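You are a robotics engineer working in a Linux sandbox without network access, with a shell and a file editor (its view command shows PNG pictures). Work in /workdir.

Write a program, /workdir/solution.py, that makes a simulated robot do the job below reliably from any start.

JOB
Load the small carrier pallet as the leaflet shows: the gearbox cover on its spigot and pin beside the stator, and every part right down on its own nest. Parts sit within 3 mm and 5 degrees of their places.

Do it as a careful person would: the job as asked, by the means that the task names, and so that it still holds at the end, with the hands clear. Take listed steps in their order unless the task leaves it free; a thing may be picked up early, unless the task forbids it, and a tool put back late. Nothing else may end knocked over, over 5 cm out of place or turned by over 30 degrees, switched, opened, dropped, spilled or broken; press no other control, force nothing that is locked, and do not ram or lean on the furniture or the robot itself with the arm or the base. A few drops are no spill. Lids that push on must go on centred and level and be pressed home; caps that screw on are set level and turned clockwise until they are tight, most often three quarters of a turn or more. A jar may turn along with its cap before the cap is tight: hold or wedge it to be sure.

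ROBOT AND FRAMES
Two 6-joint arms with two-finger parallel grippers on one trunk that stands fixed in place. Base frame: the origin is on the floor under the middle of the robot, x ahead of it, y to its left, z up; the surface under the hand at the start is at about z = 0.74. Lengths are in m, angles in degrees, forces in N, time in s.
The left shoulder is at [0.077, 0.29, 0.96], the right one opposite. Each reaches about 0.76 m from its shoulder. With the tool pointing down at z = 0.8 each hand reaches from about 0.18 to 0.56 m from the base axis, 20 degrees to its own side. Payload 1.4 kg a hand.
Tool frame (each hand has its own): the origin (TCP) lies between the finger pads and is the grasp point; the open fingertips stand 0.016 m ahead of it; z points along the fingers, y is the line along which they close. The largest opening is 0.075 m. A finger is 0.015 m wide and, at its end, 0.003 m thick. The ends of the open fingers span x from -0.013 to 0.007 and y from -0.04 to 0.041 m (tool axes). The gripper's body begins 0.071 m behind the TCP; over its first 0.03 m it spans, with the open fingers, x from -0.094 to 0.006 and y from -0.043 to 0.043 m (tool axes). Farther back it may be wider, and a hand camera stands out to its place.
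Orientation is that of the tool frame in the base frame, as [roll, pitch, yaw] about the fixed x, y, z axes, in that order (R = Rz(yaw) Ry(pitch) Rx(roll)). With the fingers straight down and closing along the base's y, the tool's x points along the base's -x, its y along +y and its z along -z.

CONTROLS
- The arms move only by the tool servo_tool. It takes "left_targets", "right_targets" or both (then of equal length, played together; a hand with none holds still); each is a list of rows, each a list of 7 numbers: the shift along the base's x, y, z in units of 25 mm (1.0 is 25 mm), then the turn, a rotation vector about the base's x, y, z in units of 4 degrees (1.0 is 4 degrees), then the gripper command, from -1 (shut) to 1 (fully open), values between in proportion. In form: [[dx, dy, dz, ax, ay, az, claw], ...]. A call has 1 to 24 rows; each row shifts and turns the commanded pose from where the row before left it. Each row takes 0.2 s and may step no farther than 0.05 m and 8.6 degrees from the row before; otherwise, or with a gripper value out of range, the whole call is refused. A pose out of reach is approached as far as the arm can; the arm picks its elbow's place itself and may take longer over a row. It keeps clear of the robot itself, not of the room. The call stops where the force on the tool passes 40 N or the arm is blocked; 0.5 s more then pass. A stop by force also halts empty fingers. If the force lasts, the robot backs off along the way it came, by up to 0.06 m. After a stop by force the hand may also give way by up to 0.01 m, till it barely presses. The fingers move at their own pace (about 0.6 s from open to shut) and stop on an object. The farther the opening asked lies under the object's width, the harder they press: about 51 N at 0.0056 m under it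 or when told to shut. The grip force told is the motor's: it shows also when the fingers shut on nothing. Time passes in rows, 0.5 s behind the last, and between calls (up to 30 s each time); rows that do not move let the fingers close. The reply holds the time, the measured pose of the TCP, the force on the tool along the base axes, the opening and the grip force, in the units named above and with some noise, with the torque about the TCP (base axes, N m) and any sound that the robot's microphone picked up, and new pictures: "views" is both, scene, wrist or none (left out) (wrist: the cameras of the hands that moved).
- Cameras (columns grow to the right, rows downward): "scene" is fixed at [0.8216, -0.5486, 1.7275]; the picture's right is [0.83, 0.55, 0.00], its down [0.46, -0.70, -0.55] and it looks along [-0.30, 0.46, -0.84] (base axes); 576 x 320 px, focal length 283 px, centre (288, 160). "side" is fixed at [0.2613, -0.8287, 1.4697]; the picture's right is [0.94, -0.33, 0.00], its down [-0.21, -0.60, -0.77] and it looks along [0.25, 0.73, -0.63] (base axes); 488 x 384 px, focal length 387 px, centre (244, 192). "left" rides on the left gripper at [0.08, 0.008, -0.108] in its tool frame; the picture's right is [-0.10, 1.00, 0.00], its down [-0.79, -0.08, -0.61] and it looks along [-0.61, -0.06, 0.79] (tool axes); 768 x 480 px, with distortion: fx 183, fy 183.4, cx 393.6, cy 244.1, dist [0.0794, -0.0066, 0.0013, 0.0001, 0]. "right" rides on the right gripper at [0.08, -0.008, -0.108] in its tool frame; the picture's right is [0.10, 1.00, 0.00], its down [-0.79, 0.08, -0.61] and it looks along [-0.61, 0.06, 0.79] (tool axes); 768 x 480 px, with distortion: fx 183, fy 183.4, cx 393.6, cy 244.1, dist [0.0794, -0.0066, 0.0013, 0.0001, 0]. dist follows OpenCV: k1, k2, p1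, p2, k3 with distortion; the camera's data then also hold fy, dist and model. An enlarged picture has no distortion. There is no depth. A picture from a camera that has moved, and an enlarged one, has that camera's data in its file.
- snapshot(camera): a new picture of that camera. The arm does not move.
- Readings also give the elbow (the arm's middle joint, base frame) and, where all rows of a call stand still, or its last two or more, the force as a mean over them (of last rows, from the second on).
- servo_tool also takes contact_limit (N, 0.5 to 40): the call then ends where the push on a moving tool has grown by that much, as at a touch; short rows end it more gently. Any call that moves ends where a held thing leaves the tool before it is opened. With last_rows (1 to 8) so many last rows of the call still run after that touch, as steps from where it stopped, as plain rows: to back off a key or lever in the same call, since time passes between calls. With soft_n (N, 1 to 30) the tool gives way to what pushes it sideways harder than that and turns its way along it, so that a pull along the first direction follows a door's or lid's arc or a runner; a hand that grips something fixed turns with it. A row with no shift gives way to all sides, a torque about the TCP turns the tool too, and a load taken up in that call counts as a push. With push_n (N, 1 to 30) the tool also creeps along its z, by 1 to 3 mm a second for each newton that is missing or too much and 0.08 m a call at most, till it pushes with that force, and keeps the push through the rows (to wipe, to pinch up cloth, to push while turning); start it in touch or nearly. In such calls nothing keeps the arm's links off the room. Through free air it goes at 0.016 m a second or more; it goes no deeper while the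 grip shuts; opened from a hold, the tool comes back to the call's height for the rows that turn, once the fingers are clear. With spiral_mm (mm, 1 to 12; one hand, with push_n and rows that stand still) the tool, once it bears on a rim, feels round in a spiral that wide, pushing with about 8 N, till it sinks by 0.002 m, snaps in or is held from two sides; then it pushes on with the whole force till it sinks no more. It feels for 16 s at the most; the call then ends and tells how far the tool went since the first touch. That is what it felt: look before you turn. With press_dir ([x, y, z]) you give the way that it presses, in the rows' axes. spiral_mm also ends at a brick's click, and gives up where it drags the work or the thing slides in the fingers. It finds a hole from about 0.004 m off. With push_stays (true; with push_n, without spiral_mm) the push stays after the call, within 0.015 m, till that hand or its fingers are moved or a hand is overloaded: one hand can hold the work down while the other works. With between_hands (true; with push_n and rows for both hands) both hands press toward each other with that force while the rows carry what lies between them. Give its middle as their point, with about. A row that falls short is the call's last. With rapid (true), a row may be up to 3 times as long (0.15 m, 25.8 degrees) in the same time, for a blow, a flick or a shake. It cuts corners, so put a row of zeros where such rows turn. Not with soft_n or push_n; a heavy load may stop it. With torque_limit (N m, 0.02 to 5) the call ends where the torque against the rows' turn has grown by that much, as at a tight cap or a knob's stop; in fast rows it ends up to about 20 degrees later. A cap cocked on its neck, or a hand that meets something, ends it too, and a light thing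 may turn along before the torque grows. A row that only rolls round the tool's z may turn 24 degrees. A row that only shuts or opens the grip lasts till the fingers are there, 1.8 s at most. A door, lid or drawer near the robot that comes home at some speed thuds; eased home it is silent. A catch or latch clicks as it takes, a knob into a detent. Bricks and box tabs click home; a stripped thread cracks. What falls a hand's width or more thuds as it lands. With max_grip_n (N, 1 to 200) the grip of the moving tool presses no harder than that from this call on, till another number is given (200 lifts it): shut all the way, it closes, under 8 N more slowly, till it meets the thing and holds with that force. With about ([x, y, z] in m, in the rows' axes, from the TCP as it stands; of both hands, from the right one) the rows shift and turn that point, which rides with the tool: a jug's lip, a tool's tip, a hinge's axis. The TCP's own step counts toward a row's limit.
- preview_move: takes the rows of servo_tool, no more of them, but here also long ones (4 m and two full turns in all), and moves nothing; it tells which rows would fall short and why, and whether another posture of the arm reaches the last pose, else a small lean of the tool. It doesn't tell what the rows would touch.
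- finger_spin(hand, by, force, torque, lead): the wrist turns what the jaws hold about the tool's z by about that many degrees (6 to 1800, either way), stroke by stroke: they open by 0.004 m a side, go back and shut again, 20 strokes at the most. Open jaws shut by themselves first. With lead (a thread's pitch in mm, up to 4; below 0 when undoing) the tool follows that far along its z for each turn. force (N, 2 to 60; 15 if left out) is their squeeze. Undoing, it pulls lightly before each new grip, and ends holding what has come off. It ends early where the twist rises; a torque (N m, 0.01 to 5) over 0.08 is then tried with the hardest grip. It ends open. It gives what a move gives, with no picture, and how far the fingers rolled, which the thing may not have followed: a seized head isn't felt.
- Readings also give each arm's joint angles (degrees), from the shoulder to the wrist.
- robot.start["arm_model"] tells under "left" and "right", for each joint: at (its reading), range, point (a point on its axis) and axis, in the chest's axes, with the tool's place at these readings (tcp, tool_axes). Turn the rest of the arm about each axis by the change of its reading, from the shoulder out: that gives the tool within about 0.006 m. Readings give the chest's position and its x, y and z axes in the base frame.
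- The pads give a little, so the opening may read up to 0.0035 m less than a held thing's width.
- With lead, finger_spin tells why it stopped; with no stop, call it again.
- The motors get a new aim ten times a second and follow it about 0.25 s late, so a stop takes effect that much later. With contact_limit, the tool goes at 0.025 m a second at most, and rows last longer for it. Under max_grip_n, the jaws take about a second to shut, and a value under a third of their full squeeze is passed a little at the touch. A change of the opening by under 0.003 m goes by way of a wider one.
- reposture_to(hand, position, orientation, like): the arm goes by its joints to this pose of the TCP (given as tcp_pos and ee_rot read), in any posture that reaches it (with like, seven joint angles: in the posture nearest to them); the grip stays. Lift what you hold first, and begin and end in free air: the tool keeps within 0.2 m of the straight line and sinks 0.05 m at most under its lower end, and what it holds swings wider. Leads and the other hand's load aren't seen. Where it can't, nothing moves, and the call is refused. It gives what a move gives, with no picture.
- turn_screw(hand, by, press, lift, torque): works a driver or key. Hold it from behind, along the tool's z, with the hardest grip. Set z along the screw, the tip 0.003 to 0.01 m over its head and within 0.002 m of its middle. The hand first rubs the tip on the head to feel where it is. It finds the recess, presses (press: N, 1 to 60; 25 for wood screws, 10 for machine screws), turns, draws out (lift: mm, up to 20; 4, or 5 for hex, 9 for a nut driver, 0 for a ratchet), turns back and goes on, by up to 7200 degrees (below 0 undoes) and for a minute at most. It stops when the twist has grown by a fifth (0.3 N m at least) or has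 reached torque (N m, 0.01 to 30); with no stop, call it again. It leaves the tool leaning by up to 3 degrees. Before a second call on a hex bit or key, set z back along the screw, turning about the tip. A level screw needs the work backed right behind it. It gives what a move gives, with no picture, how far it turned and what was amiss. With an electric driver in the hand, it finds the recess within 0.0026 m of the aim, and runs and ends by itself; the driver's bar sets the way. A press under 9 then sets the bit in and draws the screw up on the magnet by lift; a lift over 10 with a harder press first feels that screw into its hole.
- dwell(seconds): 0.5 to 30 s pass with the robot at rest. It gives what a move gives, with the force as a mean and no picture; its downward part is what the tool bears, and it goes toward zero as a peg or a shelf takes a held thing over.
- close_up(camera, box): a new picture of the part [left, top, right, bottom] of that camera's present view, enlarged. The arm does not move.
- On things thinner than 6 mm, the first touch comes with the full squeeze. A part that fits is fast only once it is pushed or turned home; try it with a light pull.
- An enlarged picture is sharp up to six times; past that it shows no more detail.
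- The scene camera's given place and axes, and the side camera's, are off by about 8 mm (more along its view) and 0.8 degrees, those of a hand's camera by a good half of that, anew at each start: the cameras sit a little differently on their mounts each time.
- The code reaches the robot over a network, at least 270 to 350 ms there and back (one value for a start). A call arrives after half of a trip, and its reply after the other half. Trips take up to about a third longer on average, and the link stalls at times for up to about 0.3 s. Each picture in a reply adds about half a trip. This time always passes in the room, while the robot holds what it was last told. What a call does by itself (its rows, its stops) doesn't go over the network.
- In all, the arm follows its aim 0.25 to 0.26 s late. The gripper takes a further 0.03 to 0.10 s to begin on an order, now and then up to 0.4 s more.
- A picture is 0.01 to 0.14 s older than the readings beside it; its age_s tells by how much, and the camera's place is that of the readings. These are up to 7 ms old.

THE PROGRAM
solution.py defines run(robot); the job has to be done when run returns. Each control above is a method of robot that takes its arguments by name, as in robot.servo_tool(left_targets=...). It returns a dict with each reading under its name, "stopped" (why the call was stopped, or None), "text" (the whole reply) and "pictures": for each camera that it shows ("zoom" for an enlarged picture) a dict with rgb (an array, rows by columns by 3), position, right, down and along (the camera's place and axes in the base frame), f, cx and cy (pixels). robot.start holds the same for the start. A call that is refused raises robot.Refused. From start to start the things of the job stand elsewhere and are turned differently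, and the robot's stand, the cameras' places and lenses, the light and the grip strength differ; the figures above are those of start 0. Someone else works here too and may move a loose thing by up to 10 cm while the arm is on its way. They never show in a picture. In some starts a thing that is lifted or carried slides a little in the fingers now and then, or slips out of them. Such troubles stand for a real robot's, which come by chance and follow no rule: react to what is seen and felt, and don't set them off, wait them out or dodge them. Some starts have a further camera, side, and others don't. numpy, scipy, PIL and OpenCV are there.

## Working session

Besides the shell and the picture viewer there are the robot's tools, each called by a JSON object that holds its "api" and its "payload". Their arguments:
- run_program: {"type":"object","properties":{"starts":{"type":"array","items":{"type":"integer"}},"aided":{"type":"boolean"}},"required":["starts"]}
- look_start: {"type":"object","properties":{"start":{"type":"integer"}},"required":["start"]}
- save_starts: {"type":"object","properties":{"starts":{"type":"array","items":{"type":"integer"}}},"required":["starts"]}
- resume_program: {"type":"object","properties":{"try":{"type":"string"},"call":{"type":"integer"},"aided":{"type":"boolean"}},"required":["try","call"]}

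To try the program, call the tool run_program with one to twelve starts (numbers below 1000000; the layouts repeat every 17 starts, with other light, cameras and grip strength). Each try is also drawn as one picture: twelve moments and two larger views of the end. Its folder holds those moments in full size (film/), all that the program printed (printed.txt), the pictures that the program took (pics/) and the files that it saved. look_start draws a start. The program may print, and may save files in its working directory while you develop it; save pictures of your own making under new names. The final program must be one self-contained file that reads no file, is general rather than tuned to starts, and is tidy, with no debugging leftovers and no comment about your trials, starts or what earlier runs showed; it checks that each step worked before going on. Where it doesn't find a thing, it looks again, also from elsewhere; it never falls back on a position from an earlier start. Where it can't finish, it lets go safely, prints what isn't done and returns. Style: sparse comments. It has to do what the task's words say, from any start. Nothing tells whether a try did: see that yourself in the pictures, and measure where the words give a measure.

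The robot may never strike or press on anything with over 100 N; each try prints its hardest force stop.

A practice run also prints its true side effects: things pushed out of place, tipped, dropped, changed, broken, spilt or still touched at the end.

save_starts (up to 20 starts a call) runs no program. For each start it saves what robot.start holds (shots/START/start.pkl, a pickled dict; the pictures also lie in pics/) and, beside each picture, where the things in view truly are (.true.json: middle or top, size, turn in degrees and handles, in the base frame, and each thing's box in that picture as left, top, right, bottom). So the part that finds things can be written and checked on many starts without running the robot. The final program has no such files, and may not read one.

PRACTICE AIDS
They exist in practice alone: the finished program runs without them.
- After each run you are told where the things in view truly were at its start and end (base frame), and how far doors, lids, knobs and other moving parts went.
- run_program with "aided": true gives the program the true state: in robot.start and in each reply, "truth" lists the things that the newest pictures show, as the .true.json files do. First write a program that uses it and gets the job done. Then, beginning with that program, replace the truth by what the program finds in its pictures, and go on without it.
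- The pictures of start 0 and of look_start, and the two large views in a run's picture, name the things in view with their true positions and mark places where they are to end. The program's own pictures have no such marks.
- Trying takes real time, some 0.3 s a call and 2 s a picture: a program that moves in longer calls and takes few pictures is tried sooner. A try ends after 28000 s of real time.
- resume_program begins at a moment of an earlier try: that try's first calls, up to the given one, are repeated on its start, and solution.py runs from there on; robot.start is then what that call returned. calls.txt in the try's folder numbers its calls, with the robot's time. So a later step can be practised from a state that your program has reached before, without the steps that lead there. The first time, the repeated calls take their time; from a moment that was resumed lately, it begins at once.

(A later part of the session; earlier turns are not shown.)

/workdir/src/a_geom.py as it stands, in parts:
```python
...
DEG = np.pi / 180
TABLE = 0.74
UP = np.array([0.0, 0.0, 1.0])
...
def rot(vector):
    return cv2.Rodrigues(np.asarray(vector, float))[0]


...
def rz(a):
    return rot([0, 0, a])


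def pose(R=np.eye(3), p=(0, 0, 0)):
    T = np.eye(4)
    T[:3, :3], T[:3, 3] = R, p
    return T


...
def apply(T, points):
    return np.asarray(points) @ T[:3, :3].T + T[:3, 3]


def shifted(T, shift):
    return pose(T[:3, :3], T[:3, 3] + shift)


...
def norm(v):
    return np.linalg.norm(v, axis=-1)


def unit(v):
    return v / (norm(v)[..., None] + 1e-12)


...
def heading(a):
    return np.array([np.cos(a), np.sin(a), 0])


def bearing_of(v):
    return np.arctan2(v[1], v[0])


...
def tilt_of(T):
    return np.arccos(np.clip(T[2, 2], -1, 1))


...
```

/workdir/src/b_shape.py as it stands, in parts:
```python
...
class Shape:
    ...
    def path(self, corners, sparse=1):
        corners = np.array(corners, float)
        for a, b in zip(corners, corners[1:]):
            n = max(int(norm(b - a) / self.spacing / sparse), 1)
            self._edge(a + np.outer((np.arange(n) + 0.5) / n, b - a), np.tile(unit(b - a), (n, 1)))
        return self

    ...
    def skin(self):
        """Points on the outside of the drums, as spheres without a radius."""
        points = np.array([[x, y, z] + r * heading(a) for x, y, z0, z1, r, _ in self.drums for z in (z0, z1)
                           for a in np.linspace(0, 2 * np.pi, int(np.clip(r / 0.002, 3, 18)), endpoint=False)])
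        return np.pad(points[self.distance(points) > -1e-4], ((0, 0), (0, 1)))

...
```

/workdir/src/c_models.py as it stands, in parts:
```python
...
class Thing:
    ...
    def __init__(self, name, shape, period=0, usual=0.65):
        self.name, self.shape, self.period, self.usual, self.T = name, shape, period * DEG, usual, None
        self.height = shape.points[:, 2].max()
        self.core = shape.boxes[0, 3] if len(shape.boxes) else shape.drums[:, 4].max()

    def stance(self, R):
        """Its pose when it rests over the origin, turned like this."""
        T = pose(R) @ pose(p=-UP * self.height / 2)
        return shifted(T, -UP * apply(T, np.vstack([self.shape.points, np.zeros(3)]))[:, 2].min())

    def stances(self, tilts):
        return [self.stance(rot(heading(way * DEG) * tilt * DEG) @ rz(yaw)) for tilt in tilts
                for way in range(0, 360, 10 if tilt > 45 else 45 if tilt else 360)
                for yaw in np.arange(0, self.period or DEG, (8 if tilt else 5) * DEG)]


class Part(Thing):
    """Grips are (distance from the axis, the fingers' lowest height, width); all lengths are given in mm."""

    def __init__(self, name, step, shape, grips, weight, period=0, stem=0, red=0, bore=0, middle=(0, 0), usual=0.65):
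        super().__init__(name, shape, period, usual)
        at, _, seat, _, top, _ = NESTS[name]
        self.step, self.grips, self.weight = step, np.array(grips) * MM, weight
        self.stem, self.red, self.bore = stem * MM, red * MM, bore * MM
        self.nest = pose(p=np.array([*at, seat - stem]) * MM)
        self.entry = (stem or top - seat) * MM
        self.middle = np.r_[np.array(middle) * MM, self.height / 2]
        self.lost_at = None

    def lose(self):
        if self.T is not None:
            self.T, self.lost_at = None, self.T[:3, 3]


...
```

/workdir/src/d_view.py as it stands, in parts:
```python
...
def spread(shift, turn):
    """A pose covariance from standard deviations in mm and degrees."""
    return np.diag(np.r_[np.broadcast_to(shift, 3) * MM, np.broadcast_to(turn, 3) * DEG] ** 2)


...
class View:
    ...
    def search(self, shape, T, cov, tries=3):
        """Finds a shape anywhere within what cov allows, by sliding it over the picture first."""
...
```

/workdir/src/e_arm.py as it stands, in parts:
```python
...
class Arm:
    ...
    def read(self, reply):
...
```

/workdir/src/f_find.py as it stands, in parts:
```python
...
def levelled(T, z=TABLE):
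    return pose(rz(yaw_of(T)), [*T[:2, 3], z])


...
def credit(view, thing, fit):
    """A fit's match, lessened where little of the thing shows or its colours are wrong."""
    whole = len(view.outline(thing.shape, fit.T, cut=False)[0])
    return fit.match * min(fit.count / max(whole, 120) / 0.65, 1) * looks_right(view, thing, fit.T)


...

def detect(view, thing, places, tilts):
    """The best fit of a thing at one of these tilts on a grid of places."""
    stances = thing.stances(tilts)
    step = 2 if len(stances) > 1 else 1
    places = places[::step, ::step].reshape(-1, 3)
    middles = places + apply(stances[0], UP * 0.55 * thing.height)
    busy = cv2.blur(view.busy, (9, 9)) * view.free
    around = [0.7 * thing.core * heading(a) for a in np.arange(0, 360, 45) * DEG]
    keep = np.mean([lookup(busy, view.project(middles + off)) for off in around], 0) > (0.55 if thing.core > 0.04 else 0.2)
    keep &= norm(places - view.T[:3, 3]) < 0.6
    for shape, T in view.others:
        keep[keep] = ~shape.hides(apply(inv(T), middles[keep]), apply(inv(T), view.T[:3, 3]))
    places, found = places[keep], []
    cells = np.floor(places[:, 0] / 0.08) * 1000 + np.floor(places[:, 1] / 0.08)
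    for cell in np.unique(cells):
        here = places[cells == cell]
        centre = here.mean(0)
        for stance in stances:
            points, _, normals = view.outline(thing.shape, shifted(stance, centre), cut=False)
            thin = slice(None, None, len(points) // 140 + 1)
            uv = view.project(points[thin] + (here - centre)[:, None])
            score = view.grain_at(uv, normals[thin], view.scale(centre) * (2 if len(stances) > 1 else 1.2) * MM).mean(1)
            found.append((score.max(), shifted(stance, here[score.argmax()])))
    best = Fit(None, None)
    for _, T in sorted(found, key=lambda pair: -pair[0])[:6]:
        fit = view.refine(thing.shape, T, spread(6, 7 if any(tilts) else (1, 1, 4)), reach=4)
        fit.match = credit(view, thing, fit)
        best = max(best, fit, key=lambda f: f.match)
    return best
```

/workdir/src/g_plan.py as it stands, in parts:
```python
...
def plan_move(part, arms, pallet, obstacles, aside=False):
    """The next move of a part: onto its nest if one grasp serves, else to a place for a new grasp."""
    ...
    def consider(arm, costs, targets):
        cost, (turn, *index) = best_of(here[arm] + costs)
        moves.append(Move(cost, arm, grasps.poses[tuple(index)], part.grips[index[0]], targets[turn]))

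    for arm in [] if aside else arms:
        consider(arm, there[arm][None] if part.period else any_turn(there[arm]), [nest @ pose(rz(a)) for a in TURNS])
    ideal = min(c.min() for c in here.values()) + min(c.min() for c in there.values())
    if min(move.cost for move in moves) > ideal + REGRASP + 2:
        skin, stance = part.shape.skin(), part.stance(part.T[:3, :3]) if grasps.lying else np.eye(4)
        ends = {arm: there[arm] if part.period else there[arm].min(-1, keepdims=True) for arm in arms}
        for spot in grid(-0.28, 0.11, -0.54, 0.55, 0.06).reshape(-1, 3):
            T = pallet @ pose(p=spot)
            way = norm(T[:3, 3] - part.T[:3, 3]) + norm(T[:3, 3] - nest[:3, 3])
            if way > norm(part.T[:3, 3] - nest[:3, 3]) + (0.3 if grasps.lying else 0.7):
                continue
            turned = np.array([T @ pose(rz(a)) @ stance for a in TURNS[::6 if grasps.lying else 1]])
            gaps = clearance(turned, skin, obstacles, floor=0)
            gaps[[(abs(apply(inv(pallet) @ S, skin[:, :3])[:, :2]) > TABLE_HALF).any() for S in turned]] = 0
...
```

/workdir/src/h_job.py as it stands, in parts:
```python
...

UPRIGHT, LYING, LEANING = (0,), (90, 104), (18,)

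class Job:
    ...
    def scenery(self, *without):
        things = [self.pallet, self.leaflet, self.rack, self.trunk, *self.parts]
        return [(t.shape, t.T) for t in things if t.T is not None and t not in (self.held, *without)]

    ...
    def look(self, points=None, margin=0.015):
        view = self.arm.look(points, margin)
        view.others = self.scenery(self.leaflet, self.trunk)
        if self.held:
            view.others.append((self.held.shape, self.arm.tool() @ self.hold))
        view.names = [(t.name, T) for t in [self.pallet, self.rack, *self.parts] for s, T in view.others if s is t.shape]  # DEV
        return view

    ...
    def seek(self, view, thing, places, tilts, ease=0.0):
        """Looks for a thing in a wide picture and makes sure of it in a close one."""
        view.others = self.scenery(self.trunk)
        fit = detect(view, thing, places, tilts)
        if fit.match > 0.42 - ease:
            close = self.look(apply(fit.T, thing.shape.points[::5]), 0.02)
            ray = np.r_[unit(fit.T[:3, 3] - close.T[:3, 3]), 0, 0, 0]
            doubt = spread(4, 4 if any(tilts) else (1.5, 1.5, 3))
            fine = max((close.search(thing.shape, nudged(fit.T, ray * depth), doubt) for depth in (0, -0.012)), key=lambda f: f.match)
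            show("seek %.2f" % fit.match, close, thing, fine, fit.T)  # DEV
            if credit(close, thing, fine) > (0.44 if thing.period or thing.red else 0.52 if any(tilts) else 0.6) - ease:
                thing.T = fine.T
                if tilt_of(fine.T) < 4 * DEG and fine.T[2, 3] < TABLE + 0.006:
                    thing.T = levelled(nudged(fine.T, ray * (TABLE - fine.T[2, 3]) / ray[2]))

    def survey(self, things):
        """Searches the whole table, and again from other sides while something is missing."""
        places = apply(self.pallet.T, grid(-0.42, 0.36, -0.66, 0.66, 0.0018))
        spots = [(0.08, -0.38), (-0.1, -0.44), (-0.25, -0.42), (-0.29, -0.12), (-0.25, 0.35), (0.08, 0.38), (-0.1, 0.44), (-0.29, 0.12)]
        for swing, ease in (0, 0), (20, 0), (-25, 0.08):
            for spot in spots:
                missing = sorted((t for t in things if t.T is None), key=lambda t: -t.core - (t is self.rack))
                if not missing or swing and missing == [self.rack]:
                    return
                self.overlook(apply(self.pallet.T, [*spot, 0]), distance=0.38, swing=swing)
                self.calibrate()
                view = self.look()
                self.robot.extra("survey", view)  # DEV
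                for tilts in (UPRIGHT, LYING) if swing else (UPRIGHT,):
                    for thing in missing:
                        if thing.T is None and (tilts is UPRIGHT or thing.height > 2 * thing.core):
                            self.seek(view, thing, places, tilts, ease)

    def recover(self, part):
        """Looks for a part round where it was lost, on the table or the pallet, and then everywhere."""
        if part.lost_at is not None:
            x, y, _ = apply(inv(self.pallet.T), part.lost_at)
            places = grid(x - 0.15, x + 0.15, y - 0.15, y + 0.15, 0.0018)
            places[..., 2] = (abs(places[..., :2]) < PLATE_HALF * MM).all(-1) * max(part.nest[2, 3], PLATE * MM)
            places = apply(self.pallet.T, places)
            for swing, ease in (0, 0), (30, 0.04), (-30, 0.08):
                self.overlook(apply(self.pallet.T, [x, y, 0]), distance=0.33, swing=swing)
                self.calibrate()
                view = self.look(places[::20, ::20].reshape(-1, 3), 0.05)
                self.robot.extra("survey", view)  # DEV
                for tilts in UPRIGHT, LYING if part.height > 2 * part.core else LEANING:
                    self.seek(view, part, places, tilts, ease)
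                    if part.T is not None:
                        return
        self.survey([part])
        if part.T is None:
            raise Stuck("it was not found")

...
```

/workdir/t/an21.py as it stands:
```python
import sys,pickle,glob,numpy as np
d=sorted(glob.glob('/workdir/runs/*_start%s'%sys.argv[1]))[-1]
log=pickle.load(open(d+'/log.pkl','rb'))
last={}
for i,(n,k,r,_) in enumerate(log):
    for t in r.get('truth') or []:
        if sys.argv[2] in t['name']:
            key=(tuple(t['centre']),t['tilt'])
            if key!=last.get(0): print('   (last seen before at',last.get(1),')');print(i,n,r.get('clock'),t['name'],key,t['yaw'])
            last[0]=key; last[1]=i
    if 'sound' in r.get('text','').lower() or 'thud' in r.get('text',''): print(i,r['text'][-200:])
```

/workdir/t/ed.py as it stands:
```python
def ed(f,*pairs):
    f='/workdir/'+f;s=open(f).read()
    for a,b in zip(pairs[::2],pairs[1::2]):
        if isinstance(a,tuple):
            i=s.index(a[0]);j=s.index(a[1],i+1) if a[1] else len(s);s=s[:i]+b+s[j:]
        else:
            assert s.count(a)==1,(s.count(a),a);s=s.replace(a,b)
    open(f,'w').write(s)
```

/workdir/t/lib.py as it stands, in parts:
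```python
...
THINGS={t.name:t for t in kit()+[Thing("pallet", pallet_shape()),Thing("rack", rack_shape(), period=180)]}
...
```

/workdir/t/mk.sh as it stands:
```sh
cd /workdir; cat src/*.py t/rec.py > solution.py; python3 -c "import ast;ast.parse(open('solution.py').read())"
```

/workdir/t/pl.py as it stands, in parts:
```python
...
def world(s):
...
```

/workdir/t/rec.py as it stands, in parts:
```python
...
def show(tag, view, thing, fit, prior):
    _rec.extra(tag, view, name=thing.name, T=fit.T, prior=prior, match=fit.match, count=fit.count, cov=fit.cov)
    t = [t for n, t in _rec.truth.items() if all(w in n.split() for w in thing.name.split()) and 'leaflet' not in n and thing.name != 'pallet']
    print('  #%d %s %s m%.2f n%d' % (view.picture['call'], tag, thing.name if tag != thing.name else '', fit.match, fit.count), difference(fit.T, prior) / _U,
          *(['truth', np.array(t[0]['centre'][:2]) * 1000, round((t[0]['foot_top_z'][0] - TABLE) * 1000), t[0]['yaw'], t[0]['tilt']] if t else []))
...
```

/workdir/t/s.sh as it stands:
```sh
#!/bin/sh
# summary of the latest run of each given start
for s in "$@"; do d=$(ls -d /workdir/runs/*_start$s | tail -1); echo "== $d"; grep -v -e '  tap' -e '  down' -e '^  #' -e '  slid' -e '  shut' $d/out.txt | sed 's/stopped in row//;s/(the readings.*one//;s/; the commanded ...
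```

```bash
cd /workdir; python3 - <<'E'
import sys; sys.path.insert(0,'t')
from ed import ed
ed('src/c_models.py',
("    def stances(self, tilts):","class Part"),
'''    def stances(self, tilt):
        return [self.stance(rot(heading(way * DEG) * tilt * DEG) @ rz(yaw))
                for way in range(0, 360, 10 if tilt > 45 else 45 if tilt else 360)
                for yaw in np.arange(0, self.period or DEG, (8 if tilt else 5) * DEG)]


''',
"        self.core = shape.boxes[0, 3] if len(shape.boxes) else shape.drums[:, 4].max()\n",
"""        self.core = shape.boxes[0, 3] if len(shape.boxes) else shape.drums[:, 4].max()
        self.tall = self.height > 2 * self.core
""")
ed('src/f_find.py',
'''def detect(view, thing, places, tilts):
    """The best fit of a thing at one of these tilts on a grid of places."""
    stances = thing.stances(tilts)''','''def detect(view, thing, places, tilt):
    """The best fit of a thing with about this tilt on a grid of places."""
    stances = thing.stances(tilt)''',
"7 if any(tilts) else","7 if tilt else")
ed('src/h_job.py',
"UPRIGHT, LYING, LEANING = (0,), (90, 104), (18,)","UPRIGHT, LEANING, FALLEN = (0,), (0, 18), (0, 20, 48, 68, 90, 105, 127)",
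("        fit = detect(view, thing, places, tilts)","    def survey"),
'''        fits = [detect(view, thing, places, tilt) for tilt in tilts]
        fits = sorted((fit for fit in fits if fit.match > 0.42 - ease), key=lambda fit: -fit.match)
        if not fits:
            return
        close = self.look(apply(fits[0].T, thing.shape.points[::5]), 0.02)
        ray = unit(fits[0].T[:3, 3] - close.T[:3, 3])
        fits = [close.search(thing.shape, shifted(fit.T, ray * depth), spread(4, 4 if tilt_of(fit.T) > 4 * DEG else (1.5, 1.5, 3)))
                for fit in fits for depth in (0, -0.012)]
        fit = max(fits, key=lambda fit: credit(close, thing, fit))
        show("seek", close, thing, fit, fit.T)  # DEV
        level = tilt_of(fit.T) < 4 * DEG
        if credit(close, thing, fit) > (0.44 if thing.period or thing.red else 0.6 if level else 0.52) - ease:
            thing.T = fit.T
            if level and fit.T[2, 3] < TABLE + 0.006:
                thing.T = levelled(shifted(fit.T, ray * (TABLE - fit.T[2, 3]) / ray[2]))

''',
("                for tilts in (UPRIGHT, LYING) if swing","    def recover"),
'''                for thing in missing:
                    self.seek(view, thing, places, FALLEN if swing and thing.tall else UPRIGHT, ease)

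''',
("                for tilts in UPRIGHT, LYING if part.height","        self.survey([part])"),
'''                self.seek(view, part, places, FALLEN if part.tall else LEANING, ease)
                if part.T is not None:
                    return
''')
ed('src/g_plan.py',
"        skin, stance = part.shape.skin(), part.stance(part.T[:3, :3]) if grasps.lying else np.eye(4)\n",
'''        skin, stance = part.shape.skin(), np.eye(4)
        if grasps.lying:
            flatten = rot(unit(np.cross(UP, part.T[:3, 2])) * (np.pi / 2 - tilt_of(part.T)))
            stance = part.stance(flatten @ part.T[:3, :3])
''')
E
cat > t/pl2.py <<'E'
import sys
A=sys.argv[1:];sys.argv=['x','none']
__name__='x'
exec(open('t/pl.py').read())
j=world(6)
for p in j.parts[:2]: p.T=j.pallet.T@p.nest
p=[q for q in j.parts if q.name==A[0]][0]
if p.name=='pinion':
    for o in j.parts[:7]: o.T=j.pallet.T@o.nest
for tilt in A[1:]:
  for S in p.stances(int(tilt))[::6]:
    p.T=shifted(S,[.453,-.386,TABLE]);t0=time.time();print(tilt,round(bearing_of(p.T[:3,2])/DEG),end=' ');plan_move(p,j.arms,j.pallet.T,j.scenery(p));print('%.0fs'%(time.time()-t0),end=' ')
E
python3 t/pl2.py rotor 48 127 | cut -c1-170 & python3 t/pl2.py pinion 57 105 > t/o2.txt; wait; cut -c1-170 t/o2.txt
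```

```text
48 -90 plan rotor 1.8/0.9 here 0.4 right tilt 35 [ 0. 54.] [-83. -70.  24. 115.] [-24.  46.  87.  51. -13.  66.] [ 22.  29. 111.   3.  -2.  -3.]
1s 48 -30 plan rotor 1.8/0.7 here 0.2 right tilt 40 [ 0. 54.] [-83. -70.  24.  55.] [-15.  55.  69.  63.  -3.  15.] [ 22.  27. 117.  -6.  -2.  -2.]
0s 48 30 plan rotor 1.8/0.8 here 0.3 right tilt 40 [ 0. 54.] [-83. -70.  24.  -5.] [ -7.  51.  75.  58.   4. -37.] [ 22.  27. 117.  -6.  -2.  -2.]
0s 48 90 plan rotor 2.0/1.1 here 0.6 right tilt 35 [ 0. 54.] [-83. -70.  24. -60.] [ -1.  37. 104.  34.  13. -88.] [ 22.  29. 111.   3.  -2.  -3.]
1s 48 150 plan rotor 2.1/1.0 here 0.5 right tilt 10 [ 0. 54.] [-83. -70.  24. -40.] [ -9.  25. 131. -13.  13.  17.] [ 13.  50.  71.  58. -11.  83.]
0s 48 -150 plan rotor 2.3/1.1 here 0.6 right tilt 15 [ 0. 54.] [ -83.  -70.   24. -100.] [-19.  28. 119.   8. -25. -44.] [ 12.  51.  70.  59. -16.  81.]
0s 127 -90 plan rotor 13.1/2.8 here 1.3 right tilt 105 [ 0. 54.] [-301.  -96.   27.  150.] [-26.  51.  82.  56. -20.  62.] [ 39.  18. 134.  13.  -6. -21.]
5s 127 -30 plan rotor 15.2/4.5 here 2.9 right tilt 105 [ 0. 54.] [-160. -318.   27.  -60.] [-23.  67.  53.  77. -22.  12.] [-20.  21. 134.   0.   7.  71.]
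5s 127 30 plan rotor 13.4/3.3 here 1.7 right tilt 105 [ 0. 54.] [-196. -381.   27.   -0.] [ -3.  62.  60.  73.  15. -33.] [-17.  27. 119.  19.  -8. -47.]
6s 127 90 plan rotor 13.0/2.4 here 0.9 right tilt 105 [ 0. 54.] [-139. -324.   27.  150.] [-10.  37. 100.  38.  21.  79.] [ -5.  42.  97.  46.  13. -64.]
6s 127 150 plan rotor 12.7/2.1 here 0.5 right tilt 105 [ 0. 54.] [-139. -324.   27.   90.] [-12.  31. 112.  15.   6.  17.] [ -5.  42.  97.  46.  13. -64.]
6s 127 -150 plan rotor 12.8/2.2 here 0.6 right tilt 105 [ 0. 54.] [-139. -324.   27.   30.] [-15.  32. 109.  21. -16. -43.] [ -5.  42.  97.  46.  13. -64.]
5s 
57 -90 plan pinion 2.3/2.0 here 0.4 right tilt 45 [ 0. 14.] [-115.    8.   24.  125.] [-25.  47.  85.  51. -12.  64.] [ 32.  26. 120. -13.  -2.  -2.]
0s 57 -30 plan pinion 2.4/1.8 here 0.3 right tilt 50 [ 0. 14.] [-115.    8.   24.   65.] [-16.  58.  63.  65.  -2.  14.] [ 32.  25. 126. -23.  -2.  -2.]
0s 57 30 plan pinion 2.3/1.8 here 0.3 right tilt 50 [ 0. 14.] [-115.    8.   24.   10.] [ -5.  52.  74.  56.   7. -32.] [ 32.  25. 126. -23.  -2.  -2.]
0s 57 90 plan pinion 2.4/2.1 here 0.6 right tilt 45 [ 0. 14.] [-115.    8.   24.  -55.] [  1.  39. 101.  39.  12. -89.] [ 32.  26. 120. -13.  -2.  -2.]
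0s 57 150 plan pinion 14.6/3.0 here 1.5 right tilt 75 [ 0. 14.] [ -85. -274.   11.   90.] [-16.  64.  55.  77.  -5.  14.] [-10.  40.  99.  34. -15. -69.]
11s 57 -150 plan pinion 4.5/2.7 here 1.2 right tilt 45 [ 0. 14.] [-115.    8.   24.  150.] [-19.  22. 140. -14.   3. 108.] [ 32.  26. 120. -13.  -2.  -2.]
0s 105 -90 plan pinion 8.2/2.5 here 0.9 right tilt 65 [ 0. 14.] [-115.    8.   24.  125.] [-33.  70.  59.  73. -34.  50.] [ 32.  29. 138. -55.  -3.  -2.]
0s 105 -30 plan pinion 13.2/2.3 here 0.8 right tilt 105 [ 0. 14.] [-246. -225.   11.    0.] [-15.  52.  78.  49.   0.  15.] [  0.  22. 132.  11.   7.  29.]
13s 105 30 plan pinion 13.3/2.4 here 0.8 right tilt 105 [ 0. 14.] [-246. -285.   11.  -60.] [ -8.  49.  82.  46.  -1. -38.] [-11.  23. 131.  10.   5.  18.]
14s 105 90 plan pinion 13.7/2.5 here 0.9 right tilt 105 [ 0. 14.] [-246. -225.   11. -120.] [ -5.  40. 101.  38.  -1. -95.] [  0.  22. 132.  11.   7.  29.]
14s 105 150 plan pinion 13.7/2.3 here 0.8 right tilt 90 [ 0. 14.] [-145. -274.   11.   90.] [-12.  35. 109.  19.   4.  17.] [ -5.  35. 110.  33.  -1. -65.]
12s 105 -150 plan pinion 13.7/2.3 here 0.8 right tilt 90 [ 0. 14.] [ -85. -274.   11.   30.] [-15.  36. 107.  24. -11. -44.] [ -4.  45.  91.  43.  -1. -64.]
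14s 
```

```bash
cd /workdir; python3 - <<'E'
import sys; sys.path.insert(0,'t')
from ed import ed
ed('src/c_models.py',
("        T = pose(R) @ pose(p=-UP * self.height / 2)","    def stances"),
'''        D = self.shape.drums
        lowest = min(0, *[(D[:, [0, 1, end]] @ R[2] - D[:, 4] * norm(R[2, :2])).min() for end in (2, 3)])
        return pose(R, [*(-R[:2, 2] * self.height / 2), -lowest])

''')
E
sh t/mk.sh; python3 -c "
exec(open('t/lib.py').read())
for n in 'pinion','rotor','rack','cover':
  print(n,[THINGS[n].stances(t)[0][:3,3] for t in (0,48,90,105,127)])"
```

```text
pinion [array([-0., -0.,  0.]), array([-0.   ,  0.022,  0.004]), array([-0.   ,  0.03 ,  0.014]), array([-0.   ,  0.029,  0.022]), array([-0.   ,  0.024,  0.041])]
rotor [array([-0., -0.,  0.]), array([-0.   ,  0.031,  0.005]), array([-0.   ,  0.042,  0.027]), array([-0.   ,  0.041,  0.04 ]), array([-0.   ,  0.034,  0.055])]
rack [array([-0., -0.,  0.]), array([-0.   ,  0.009,  0.047]), array([-0.   ,  0.012,  0.068]), array([-0.   ,  0.012,  0.068]), array([-0.   ,  0.01 ,  0.059])]
cover [array([-0., -0.,  0.]), array([-0.   ,  0.017,  0.084]), array([-0.   ,  0.022,  0.114]), array([-0.   ,  0.022,  0.115]), array([-0.   ,  0.018,  0.102])]
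```

{"api": "run_program", "payload": {"starts": [7,10,11,12,13,14,15,16], "aided": true}}

```text
start 7: the program ran to its end; ended at 821 s after 458 calls; force stops 0; side effects: none; picture: runs/021_start7/film.png
truly, at the start (base frame, m): small gearbox cover middle [0.617, 0.323, 0.763], turned -84.0 degrees; small wound stator middle [0.634, -0.513, 0.762], turned 13.0 degrees; small end shield middle [0.398, 0.247, 0.756], turned 145.0 degrees; small drive gear middle [0.458, -0.358, 0.753], turned 77.0 degrees; pinion shaft middle [0.426, -0.273, 0.77], turned -85.0 degrees; finished rotor middle [0.411, -0.515, 0.782], turned 125.0 degrees; wide sealed bearing middle [0.373, -0.186, 0.747], turned -178.0 degrees; narrow sealed bearing middle [0.377, -0.36, 0.745], turned -45.0 degrees; small carrier pallet middle [0.57, -0.05, 0.766], turned -90.0 degrees
truly, at the end (base frame, m): small gearbox cover middle [0.64, 0.033, 0.801], turned -90.0 degrees; small wound stator middle [0.64, -0.155, 0.789], turned -89.0 degrees; small end shield middle [0.496, 0.068, 0.79], turned -90.0 degrees; small drive gear middle [0.518, -0.042, 0.783], turned 114.0 degrees; pinion shaft middle [0.454, -0.042, 0.794], turned -54.0 degrees; finished rotor middle [0.486, -0.12, 0.806], turned 176.0 degrees; wide sealed bearing middle [0.52, -0.198, 0.777], turned 178.0 degrees; narrow sealed bearing middle [0.456, -0.198, 0.775], turned -20.0 degrees
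 -0.1  0.2 -0.   0.3 -0. ] truth [ 456. -198.] 30 -20.0 0
The pallet is loaded.

start 10: the program ran to its end; ended at 858 s after 445 calls; force stops 1, the hardest at 40 N; side effects: none; picture: runs/021_start10/film.png
truly, at the start (base frame, m): small gearbox cover middle [0.764, 0.447, 0.763], turned -27.0 degrees; small wound stator middle [0.747, -0.336, 0.762], turned -35.0 degrees; small end shield middle [0.413, 0.392, 0.756], turned 118.0 degrees; small drive gear middle [0.527, -0.141, 0.753], turned 166.0 degrees; pinion shaft middle [0.246, -0.186, 0.77], turned 132.0 degrees; finished rotor middle [0.611, -0.157, 0.782], turned 13.0 degrees; wide sealed bearing middle [0.464, -0.295, 0.747], turned -98.0 degrees; narrow sealed bearing middle [0.39, -0.335, 0.745], turned 33.0 degrees; small carrier pallet middle [0.57, 0.1, 0.766], turned -90.0 degrees
truly, at the end (base frame, m): small gearbox cover middle [0.64, 0.184, 0.801], turned -90.0 degrees; small wound stator middle [0.638, -0.005, 0.789], turned -89.0 degrees; small end shield middle [0.496, 0.218, 0.79], turned -90.0 degrees; small drive gear middle [0.518, 0.108, 0.783], turned 141.0 degrees; pinion shaft middle [0.454, 0.108, 0.794], turned -165.0 degrees; finished rotor middle [0.486, 0.03, 0.806], turned 33.0 degrees; wide sealed bearing middle [0.52, -0.048, 0.777], turned -70.0 degrees; narrow sealed bearing middle [0.456, -0.048, 0.775], turned 72.0 degrees
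  -0.4  0.1  0.  -0.1 -0. ] truth [454. 108.] 24 -165.0 0
The pallet is loaded.

start 11: the program ran to its end; ended at 782 s after 428 calls; force stops 0; side effects: none; picture: runs/021_start11/film.png
truly, at the start (base frame, m): small gearbox cover middle [0.623, 0.415, 0.763], turned -105.0 degrees; small wound stator middle [0.662, -0.33, 0.762], turned -93.0 degrees; small end shield middle [0.348, 0.305, 0.756], turned -140.0 degrees; small drive gear middle [0.323, -0.286, 0.753], turned -86.0 degrees; pinion shaft middle [0.389, -0.409, 0.77], turned 176.0 degrees; finished rotor middle [0.366, -0.162, 0.782], turned -56.0 degrees; wide sealed bearing middle [0.417, -0.285, 0.747], turned -39.0 degrees; narrow sealed bearing middle [0.435, -0.482, 0.745], turned 128.0 degrees; small carrier pallet middle [0.57, 0.0, 0.766], turned -90.0 degrees
truly, at the end (base frame, m): small gearbox cover middle [0.64, 0.084, 0.801], turned -90.0 degrees; small wound stator middle [0.64, -0.104, 0.789], turned -89.0 degrees; small end shield middle [0.496, 0.118, 0.79], turned -90.0 degrees; small drive gear middle [0.518, 0.008, 0.783], turned -79.0 degrees; pinion shaft middle [0.454, 0.008, 0.794], turned -133.0 degrees; finished rotor middle [0.486, -0.07, 0.806], turned -45.0 degrees; wide sealed bearing middle [0.52, -0.148, 0.777], turned -22.0 degrees; narrow sealed bearing middle [0.456, -0.148, 0.775], turned 172.0 degrees
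 -0.2  0.1 -0.   0.3 -0. ] truth [ 456. -148.] 30 172.0 0
The pallet is loaded.

start 12: the program ran to its end; ended at 1922 s after 842 calls; force stops 0; side effects: none; picture: runs/021_start12/film.png
truly, at the start (base frame, m): small gearbox cover middle [0.766, 0.403, 0.763], turned -13.0 degrees; small wound stator middle [0.647, -0.331, 0.762], turned -16.0 degrees; small end shield middle [0.501, 0.391, 0.756], turned 59.0 degrees; small drive gear middle [0.317, -0.12, 0.753], turned 159.0 degrees; pinion shaft middle [0.443, -0.344, 0.77], turned 83.0 degrees; finished rotor middle [0.548, -0.18, 0.782], turned -91.0 degrees; wide sealed bearing middle [0.469, -0.42, 0.747], turned -128.0 degrees; narrow sealed bearing middle [0.388, -0.457, 0.745], turned -121.0 degrees; small carrier pallet middle [0.57, 0.05, 0.766], turned -90.0 degrees
truly, at the end (base frame, m): small gearbox cover middle [0.64, 0.133, 0.801], turned -90.0 degrees; small wound stator middle [0.64, -0.054, 0.789], turned -89.0 degrees; small end shield middle [0.496, 0.168, 0.79], turned -90.0 degrees; small drive gear middle [0.518, 0.058, 0.783], turned -170.0 degrees; pinion shaft middle [0.469, -0.325, 0.756], turned 126.0 degrees; finished rotor middle [0.486, -0.02, 0.806], turned -125.0 degrees; wide sealed bearing middle [0.52, -0.098, 0.777], turned -84.0 degrees; narrow sealed bearing middle [0.456, -0.098, 0.775], turned -75.0 degrees
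  0.3 -0.3 -0.1  0.5 -0. ] truth [456. -98.] 30 -75.0 0
Not on its nest: pinion

start 13: the program ran to its end; ended at 1685 s after 870 calls; force stops 0; side effects: none; picture: runs/021_start13/film.png
truly, at the start (base frame, m): small gearbox cover middle [0.774, 0.434, 0.763], turned 35.0 degrees; small wound stator middle [0.787, -0.33, 0.762], turned -144.0 degrees; small end shield middle [0.499, 0.376, 0.756], turned -52.0 degrees; small drive gear middle [0.5, -0.262, 0.753], turned 154.0 degrees; pinion shaft middle [0.39, -0.056, 0.77], turned 153.0 degrees; finished rotor middle [0.402, -0.36, 0.782], turned -21.0 degrees; wide sealed bearing middle [0.54, -0.488, 0.747], turned 148.0 degrees; narrow sealed bearing middle [0.374, -0.266, 0.745], turned -46.0 degrees; small carrier pallet middle [0.62, 0.05, 0.766], turned -90.0 degrees
truly, at the end (base frame, m): small gearbox cover middle [0.69, 0.134, 0.801], turned -90.0 degrees; small wound stator middle [0.686, -0.056, 0.789], turned 88.0 degrees; small end shield middle [0.546, 0.168, 0.79], turned -90.0 degrees; small drive gear middle [0.568, 0.058, 0.783], turned -166.0 degrees; pinion shaft middle [0.504, 0.058, 0.794], turned 173.0 degrees; finished rotor middle [0.536, -0.02, 0.806], turned 15.0 degrees; wide sealed bearing middle [0.57, -0.098, 0.777], turned -167.0 degrees; narrow sealed bearing middle [0.506, -0.098, 0.775], turned -26.0 degrees
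0.   0.1  1.   0.  -0.2  0.1] truth [686. -56.] 27 88.0 0
The pallet is loaded.

start 14: the program ran to its end; ended at 1002 s after 545 calls; force stops 0; side effects: none; picture: runs/021_start14/film.png
truly, at the start (base frame, m): small gearbox cover middle [0.617, 0.448, 0.763], turned -93.0 degrees; small wound stator middle [0.726, -0.25, 0.762], turned 116.0 degrees; small end shield middle [0.322, 0.384, 0.756], turned 82.0 degrees; small drive gear middle [0.354, -0.192, 0.753], turned 16.0 degrees; pinion shaft middle [0.292, -0.324, 0.77], turned -59.0 degrees; finished rotor middle [0.587, -0.186, 0.782], turned -171.0 degrees; wide sealed bearing middle [0.297, 0.015, 0.747], turned -100.0 degrees; narrow sealed bearing middle [0.377, -0.292, 0.745], turned -2.0 degrees; small carrier pallet middle [0.57, 0.1, 0.766], turned -90.0 degrees
truly, at the end (base frame, m): small gearbox cover middle [0.64, 0.183, 0.801], turned -90.0 degrees; small wound stator middle [0.638, -0.004, 0.789], turned -89.0 degrees; small end shield middle [0.496, 0.218, 0.79], turned -90.0 degrees; small drive gear middle [0.518, 0.108, 0.783], turned 52.0 degrees; pinion shaft middle [0.454, 0.108, 0.794], turned 49.0 degrees; finished rotor middle [0.486, 0.03, 0.806], turned 91.0 degrees; wide sealed bearing middle [0.52, -0.048, 0.777], turned -125.0 degrees; narrow sealed bearing middle [0.456, -0.048, 0.775], turned 29.0 degrees
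.6 -0.6  0.6 -0.2  0.2  0.3] truth [638.  -4.] 27 -89.0 0
The pallet is loaded.

start 15: the program ran to its end; ended at 821 s after 429 calls; force stops 0; side effects: none; picture: runs/021_start15/film.png
truly, at the start (base frame, m): small gearbox cover middle [0.791, 0.352, 0.763], turned -7.0 degrees; small wound stator middle [0.75, -0.361, 0.762], turned -133.0 degrees; small end shield middle [0.383, 0.281, 0.756], turned -30.0 degrees; small drive gear middle [0.406, -0.188, 0.753], turned -176.0 degrees; pinion shaft middle [0.375, -0.372, 0.77], turned 9.0 degrees; finished rotor middle [0.539, -0.287, 0.782], turned -154.0 degrees; wide sealed bearing middle [0.522, -0.408, 0.747], turned -67.0 degrees; narrow sealed bearing middle [0.563, -0.521, 0.745], turned -39.0 degrees; small carrier pallet middle [0.62, 0.0, 0.766], turned -90.0 degrees
truly, at the end (base frame, m): small gearbox cover middle [0.69, 0.083, 0.801], turned -90.0 degrees; small wound stator middle [0.69, -0.104, 0.789], turned -89.0 degrees; small end shield middle [0.546, 0.118, 0.79], turned -90.0 degrees; small drive gear middle [0.568, 0.008, 0.783], turned -152.0 degrees; pinion shaft middle [0.504, 0.008, 0.794], turned 57.0 degrees; finished rotor middle [0.536, -0.07, 0.806], turned -104.0 degrees; wide sealed bearing middle [0.57, -0.148, 0.777], turned -37.0 degrees; narrow sealed bearing middle [0.506, -0.148, 0.775], turned 5.0 degrees
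.1 -0.4  0.  -0.1  0.3  0. ] truth [ 506. -148.] 30 5.0 0
The pallet is loaded.

start 16: the program ran to its end; ended at 1443 s after 903 calls; force stops 1, the hardest at 40 N; side effects: none; picture: runs/021_start16/film.png
truly, at the start (base frame, m): small gearbox cover middle [0.735, 0.467, 0.763], turned 128.0 degrees; small wound stator middle [0.71, -0.239, 0.762], turned -32.0 degrees; small end shield middle [0.384, 0.41, 0.756], turned -32.0 degrees; small drive gear middle [0.354, -0.118, 0.753], turned 84.0 degrees; pinion shaft middle [0.447, -0.345, 0.77], turned -66.0 degrees; finished rotor middle [0.374, -0.422, 0.782], turned 140.0 degrees; wide sealed bearing middle [0.319, 0.022, 0.747], turned 84.0 degrees; narrow sealed bearing middle [0.46, -0.428, 0.745], turned -78.0 degrees; small carrier pallet middle [0.57, 0.1, 0.766], turned -90.0 degrees
truly, at the end (base frame, m): small gearbox cover middle [0.64, 0.183, 0.801], turned -90.0 degrees; small wound stator middle [0.639, -0.005, 0.789], turned -89.0 degrees; small end shield middle [0.496, 0.218, 0.79], turned -90.0 degrees; small drive gear middle [0.518, 0.108, 0.783], turned 118.0 degrees; pinion shaft middle [0.454, 0.108, 0.794], turned -15.0 degrees; finished rotor middle [0.486, 0.03, 0.806], turned -161.0 degrees; wide sealed bearing middle [0.52, -0.048, 0.777], turned 64.0 degrees; narrow sealed bearing middle [0.456, -0.048, 0.775], turned -28.0 degrees
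.3  2.  -0.3 -0.6  0.   0. ] truth [454. 108.] 24 -15.0 0
The pallet is loaded.
```

```bash
cd /workdir; N=60 t/s.sh 12 13 16 | cut -c1-130
```

```text
== /workdir/runs/021_start12
plan cover 5.3/3.8 here 2.6 left tilt 55 [0 40.] [69 105 38 0.]
plan stator 12.8/3.1 here 1.0 right tilt 30 [-42.5 26 ] [20 -540 0 5.]
plan stator 3.7/2.9 here 0.8 right tilt 40 [-42.5 26 ] [69 -105 27 0.]
  settle 8 [0 0.4 1.1 0 0.1 0 ]
plan rotor 1.7/1.6 here 1.0 right tilt 20 [0 54.] [-83 -70 24 -35.]
plan gear 1.5/1.2 here 0.3 left tilt 20 [0 30.] [-51 8 30 30.]
plan shield 1.1/0.9 here 0.4 left tilt 5 [0 30.] [-75 118 34 0.]
  settle 11 [0.6 -0.3 -0 -0.1 -0 0 ]
plan wide bearing 2.6/2.6 here 0.9 right tilt 15 [0 47.] [-49 -148 30 45.]
plan narrow bearing 2.5/2.5 here 0.9 right tilt 5 [0 35.] [-113 -148 30 45.]
  settle 9 [0.6 0.5 1.1 0 -0.1 0 ]
plan pinion 1.2/0.6 here 0.2 right tilt 20 [0 14.] [-115 8 24 45.]
pinion: it is not where it was
plan pinion 5.4/2.2 here 0.7 right tilt 65 [0 14.] [-115 8 24 50.]
pinion: it is farther out than it seemed
plan pinion 15.3/3.8 here 2.2 right tilt 90 [0 14.] [-175 -274 14 -53.]
pinion: it is not where it was
plan pinion inf/inf here inf
pinion: no grasp reaches it
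pinion: it was not found
plan pinion 5.7/3.7 here 2.2 right tilt 65 [0 14.] [-115 8 24 45.]
pinion: it is not where it was
plan pinion 29.3/18.4 here 16.8 right tilt 75 [0 14.] [-265 26 15 60.]
pinion: it is not where it was
plan pinion inf/inf here inf
pinion: no grasp reaches it
Not on its nest: pinion
cpu 598
== /workdir/runs/021_start13
plan cover 16.6/5.1 here 3.4 left tilt 55 [0 40.] [20 420 0 85.]
  settle 9 [-0.4 -0.2 1.3 0.1 -0.5 -0.1]
plan cover 3.7/2.8 here 1.1 left tilt 45 [0 40.] [69 105 38 0.]
  hooked [-3.5 -0 -6.9 0.3 0.8 -0.2] [-7 77 46 -1 -3 89.] 53
  pulled [-4.9 -2.1 -7.7 0.4 1.2 -0.7] [-0.3 1.2 1.8 5.5 0.3 -0.4]
plan stator 18.8/5.8 here 3.2 right tilt 55 [42.5 26 ] [-220 -540 0 -85.]
plan stator 4.9/2.9 here 0.3 right tilt 50 [-42.5 26 ] [69 -105 27 0.]
  settle 11 [-0.2 0 -1 -0 0.1 -0 ]
  settle 15 [-0.2 -0.7 -3.8 0.3 -0.9 -0.1]
  settle 13 [0.2 0.6 -2.5 -0.6 1.4 0.2]
  settle 10 [1 0 -2.6 -0.8 1.6 0.2]
  settle 18 [-0.7 -1 -4 -2.4 6.7 0.2]
  settle 18 [5.8 3.9 11.7 -1.5 4.7 0.9]
  settle 18 [3.4 3.6 11.2 -2.1 6.6 0.7]
  settle 18 [7.2 2.3 3.6 -2.3 6.2 1 ]
  settle 18 [6.8 1.9 7.3 -2.8 7.5 0.5]
stator: it does not go down
plan stator 6.2/2.9 here 0.3 right tilt 50 [-42.5 26 ] [69 -105 27 0.]
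stator: it is not where it was
plan stator 5.7/2.8 here 0.3 right tilt 50 [-42.5 26 ] [69 -105 27 0.]
stator: it is not where it was
plan stator 6.4/2.9 here 0.3 right tilt 50 [-42.5 26 ] [69 -105 27 0.]
stator: it is not where it was
plan stator 6.2/2.9 here 0.3 right tilt 50 [-42.5 26 ] [69 -105 27 0.]
stator: it is not where it was
plan stator 5.7/2.9 here 0.3 right tilt 50 [-42.5 26 ] [69 -105 27 0.]
stator: it is not where it was
plan stator 6.4/2.9 here 0.3 right tilt 50 [-42.5 26 ] [69 -105 27 0.]
stator: it is not where it was
plan stator 6.2/2.9 here 0.3 right tilt 50 [-42.5 26 ] [69 -105 27 0.]
stator: it is not where it was
plan rotor 1.4/1.1 here 0.2 right tilt 25 [0 54.] [-83 -70 24 35.]
  settle 8 [0.6 0.5 2.5 0.2 -0.3 0 ]
plan gear 3.4/1.5 here 0.4 right tilt 40 [0 30.] [-51 8 30 40.]
  settle 9 [-0.4 -0.4 -1.3 0.2 -0.3 -0.3]
plan shield 1.1/1.0 here 0.3 left tilt 15 [0 30.] [-75 118 34 0.]
shield: it is not where it was
plan shield 1.2/1.2 here 0.5 left tilt 15 [0 30.] [-75 118 34 0.]
plan wide bearing 3.2/3.1 here 1.2 right tilt 25 [0 47.] [-49 -148 30 45.]
  settle 8 [-1 0.6 0.1 0.3 0.8 0.2]
plan narrow bearing 2.7/2.6 here 0.9 right tilt 10 [0 35.] [-113 -148 30 20.]
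plan pinion 1.0/0.8 here 0.2 left tilt 15 [0 14.] [-115 8 24 20.]
plan stator 5.9/3.0 here 0.3 right tilt 50 [-42.5 26 ] [69 -105 27 0.]
stator: it is not where it was
plan stator 6.0/3.0 here 0.3 right tilt 50 [-42.5 26 ] [69 -105 27 0.]
stator: it is not where it was
plan stator 5.7/3.0 here 0.3 right tilt 50 [-42.5 26 ] [69 -105 27 0.]
stator: it is not where it was
plan stator 6.4/3.1 here 0.3 right tilt 50 [-42.5 26 ] [69 -105 27 0.]
stator: it is not where it was
plan stator 5.6/3.0 here 0.3 right tilt 50 [-42.5 26 ] [69 -105 27 0.]
stator: it is not where it was
plan stator 12.0/3.0 here 0.2 right tilt 0 [42.5 26 ] [-220 -480 0 -15.]
plan stator 4.6/3.0 here 0.2 right tilt 50 [-42.5 26 ] [69 -105 27 0.]
The pallet is loaded.
cpu 281
== /workdir/runs/021_start16
plan cover 18.0/5.2 here 4.1 left tilt 55 [0 40.] [-100 480 0 -65.]
plan cover 3.1/1.5 here 0.4 left tilt 35 [0 40.] [69 105 38 0.]
  settle 8 [-0.5 0.3 -0.3 0 -0.1 -0 ]
plan stator 15.5/4.5 here 2.1 right tilt 45 [-42.5 26 ] [20 -420 0 0.]
  settle 18 [1 1.9 -13.9 0.7 0.1 0 ]
  settle 18 [-2.1 2.3 -16 0.6 1 0.1]
  settle 18 [-5.6 1.3 -14.8 0.4 1.9 -0.2]
  settle 18 [-6 1.3 -17.5 0.3 1.8 -0.1]
  settle 18 [-7.3 0.6 -15.6 0.2 1.9 0.3]
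  settle 18 [-7.7 1.4 -18 0.3 2.3 0.2]
  settle 18 [-5.4 2.3 -16 0.6 2 -0.1]
  settle 18 [-5.9 1.3 -17.7 0.4 1.9 -0.2]
  settle 18 [-6 2.2 -16.2 0.6 2.1 0.1]
  settle 18 [-6.3 2.4 -17.9 0.6 2.1 0.3]
  settle 18 [-6.7 0.1 -16.3 0.1 2.2 -0.1]
  settle 18 [-7 0.7 -17.5 0.3 1.9 -0 ]
stator: it does not go down
plan stator 15.8/4.6 here 2.2 right tilt 50 [-42.5 26 ] [20 -420 0 0.]
  settle 8 [1.1 -1.5 3.6 -0.5 0.5 -0.3]
  settle 18 [-4.4 2.6 -13.7 0.9 1.5 -0.2]
  settle 18 [-7.5 3.5 -18.2 1 2.5 0.4]
  settle 18 [-5.8 3.4 -16 1.3 2 -0.1]
  settle 18 [-8.2 2.9 -16.4 0.9 2.6 0.2]
  settle 18 [-12.9 6.2 -13.1 1.9 4.2 0.1]
  settle 18 [-4.9 8.5 -11 2.6 2.4 1.3]
  settle 18 [-2.6 6.1 -9.2 2 1.5 0.9]
STOP  2 (right hand): the force on the tool passed its limit at 40 N  [14.5 51.7 94.5 9.3 78.4 73.5]
stator: it slipped out of the fingers
plan stator 3.8/3.2 here 0.8 right tilt 50 [-42.5 26 ] [69 -105 27 0.]
  settle 10 [1 -0.4 1.9 0.2 0 -0.1]
  settle 9 [0 -0.4 0.3 -0.3 0.5 -0.1]
plan rotor 1.4/0.8 here 0.2 right tilt 25 [0 54.] [-83 -70 24 60.]
  settle 9 [-3 0.8 -3.5 0.1 -0.1 -0.1]
plan gear 1.4/1.1 here 0.3 left tilt 15 [0 30.] [-51 8 30 35.]
plan shield 0.8/0.8 here 0.2 left tilt 5 [0 30.] [-75 118 34 0.]
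plan wide bearing 3.0/2.7 here 0.9 right tilt 20 [0 47.] [-49 -148 30 -20.]
plan narrow bearing 2.7/2.7 here 1.0 right tilt 10 [0 35.] [-113 -148 30 50.]
plan pinion 1.8/0.6 here 0.2 right tilt 30 [0 14.] [-115 8 24 50.]
The pallet is loaded.
cpu 134
```

```bash
cd /workdir; python3 t/an21.py 12 pinion; grep -n 'pinion' runs/021_start12/out.txt | sed 's/\[0. 0. 0. 0. 0. 0.\]//' | cut -c1-130 | head -24; python3 t/an21.py 7 rotor | head -6
```

```text
   (last seen before at None )
0 start 0.0 pinion shaft ((0.443, -0.344, 0.77), 0) 83.0
   (last seen before at 363 )
364 servo_tool 676.5 pinion shaft ((0.469, -0.325, 0.756), 90) 126.0
20:  #40 seek pinion m0.79 n132  truth [443. -344.] 0 83.0 0
348:plan pinion 1.2/0.6 here 0.2 right tilt 20 [0. 14.] [-115. 8. 24. 45.] [-7. 26. 116. 15. -1. -4.] [42. 55. 59. 43. 0. 0.]
349:  #410 sight pinion m0.14 n145 [8. 9.9 2.5 -0.1 0.4 0. ] truth [469. -325.] -6 126.0 90
350:pinion: it is not where it was
352:  #415 seek pinion m0.47 n94  truth [469. -325.] -6 126.0 90
354:  #419 seek pinion m0.49 n122  truth [469. -325.] -6 126.0 90
355:plan pinion 5.4/2.2 here 0.7 right tilt 65 [0. 14.] [-115. 8. 24. 50.] [-6. 65. 45. 70. 3. -7.] [43. 37. 122. -48. 3. -1.]
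356:  #421 sight pinion m0.51 n124 [6.8 3.4 -11.6 -0.1 2.6 0.7] truth [469. -325.] -6 126.0 90
357:pinion: it is farther out than it seemed
358:plan pinion 15.3/3.8 here 2.2 right tilt 90 [0. 14.] [-175. -274. 14. -53.] [-16. 48. 82. 33. -26. -19.] [-7. 28. 128. 3. -13.
359:  #424 sight pinion m0.30 n129 [-8.1 -3.2 -7.5 0.9 1.9 -5. ] truth [469. -325.] -6 126.0 90
360:pinion: it is not where it was
362:  #429 seek pinion m0.39 n126  truth [469. -325.] -6 126.0 90
364:  #433 seek pinion m0.40 n96  truth [469. -325.] -6 126.0 90
366:  #437 seek pinion m0.29 n93  truth [469. -325.] -6 126.0 90
369:  #444 seek pinion m0.33 n141  truth [469. -325.] -6 126.0 90
372:  #451 seek pinion m0.33 n106  truth [469. -325.] -6 126.0 90
378:  #471 seek pinion m0.32 n129  truth [469. -325.] -6 126.0 90
380:  #475 seek pinion m0.22 n113  truth [469. -325.] -6 126.0 90
382:  #479 seek pinion m0.27 n97  truth [469. -325.] -6 126.0 90
384:  #483 seek pinion m0.27 n148  truth [469. -325.] -6 126.0 90
387:  #492 seek pinion m0.34 n81  truth [469. -325.] -6 126.0 90
390:  #499 seek pinion m0.34 n101  truth [469. -325.] -6 126.0 90
392:  #505 seek pinion m0.39 n143  truth [469. -325.] -6 126.0 90
   (last seen before at None )
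0 start 0.0 finished rotor ((0.411, -0.515, 0.782), 0) 125.0
   (last seen before at 238 )
239 servo_tool 445.2 finished rotor ((0.411, -0.514, 0.782), 0) 124.0
   (last seen before at 239 )
240 servo_tool 448.0 finished rotor ((0.409, -0.512, 0.804), 1) 124.0
```

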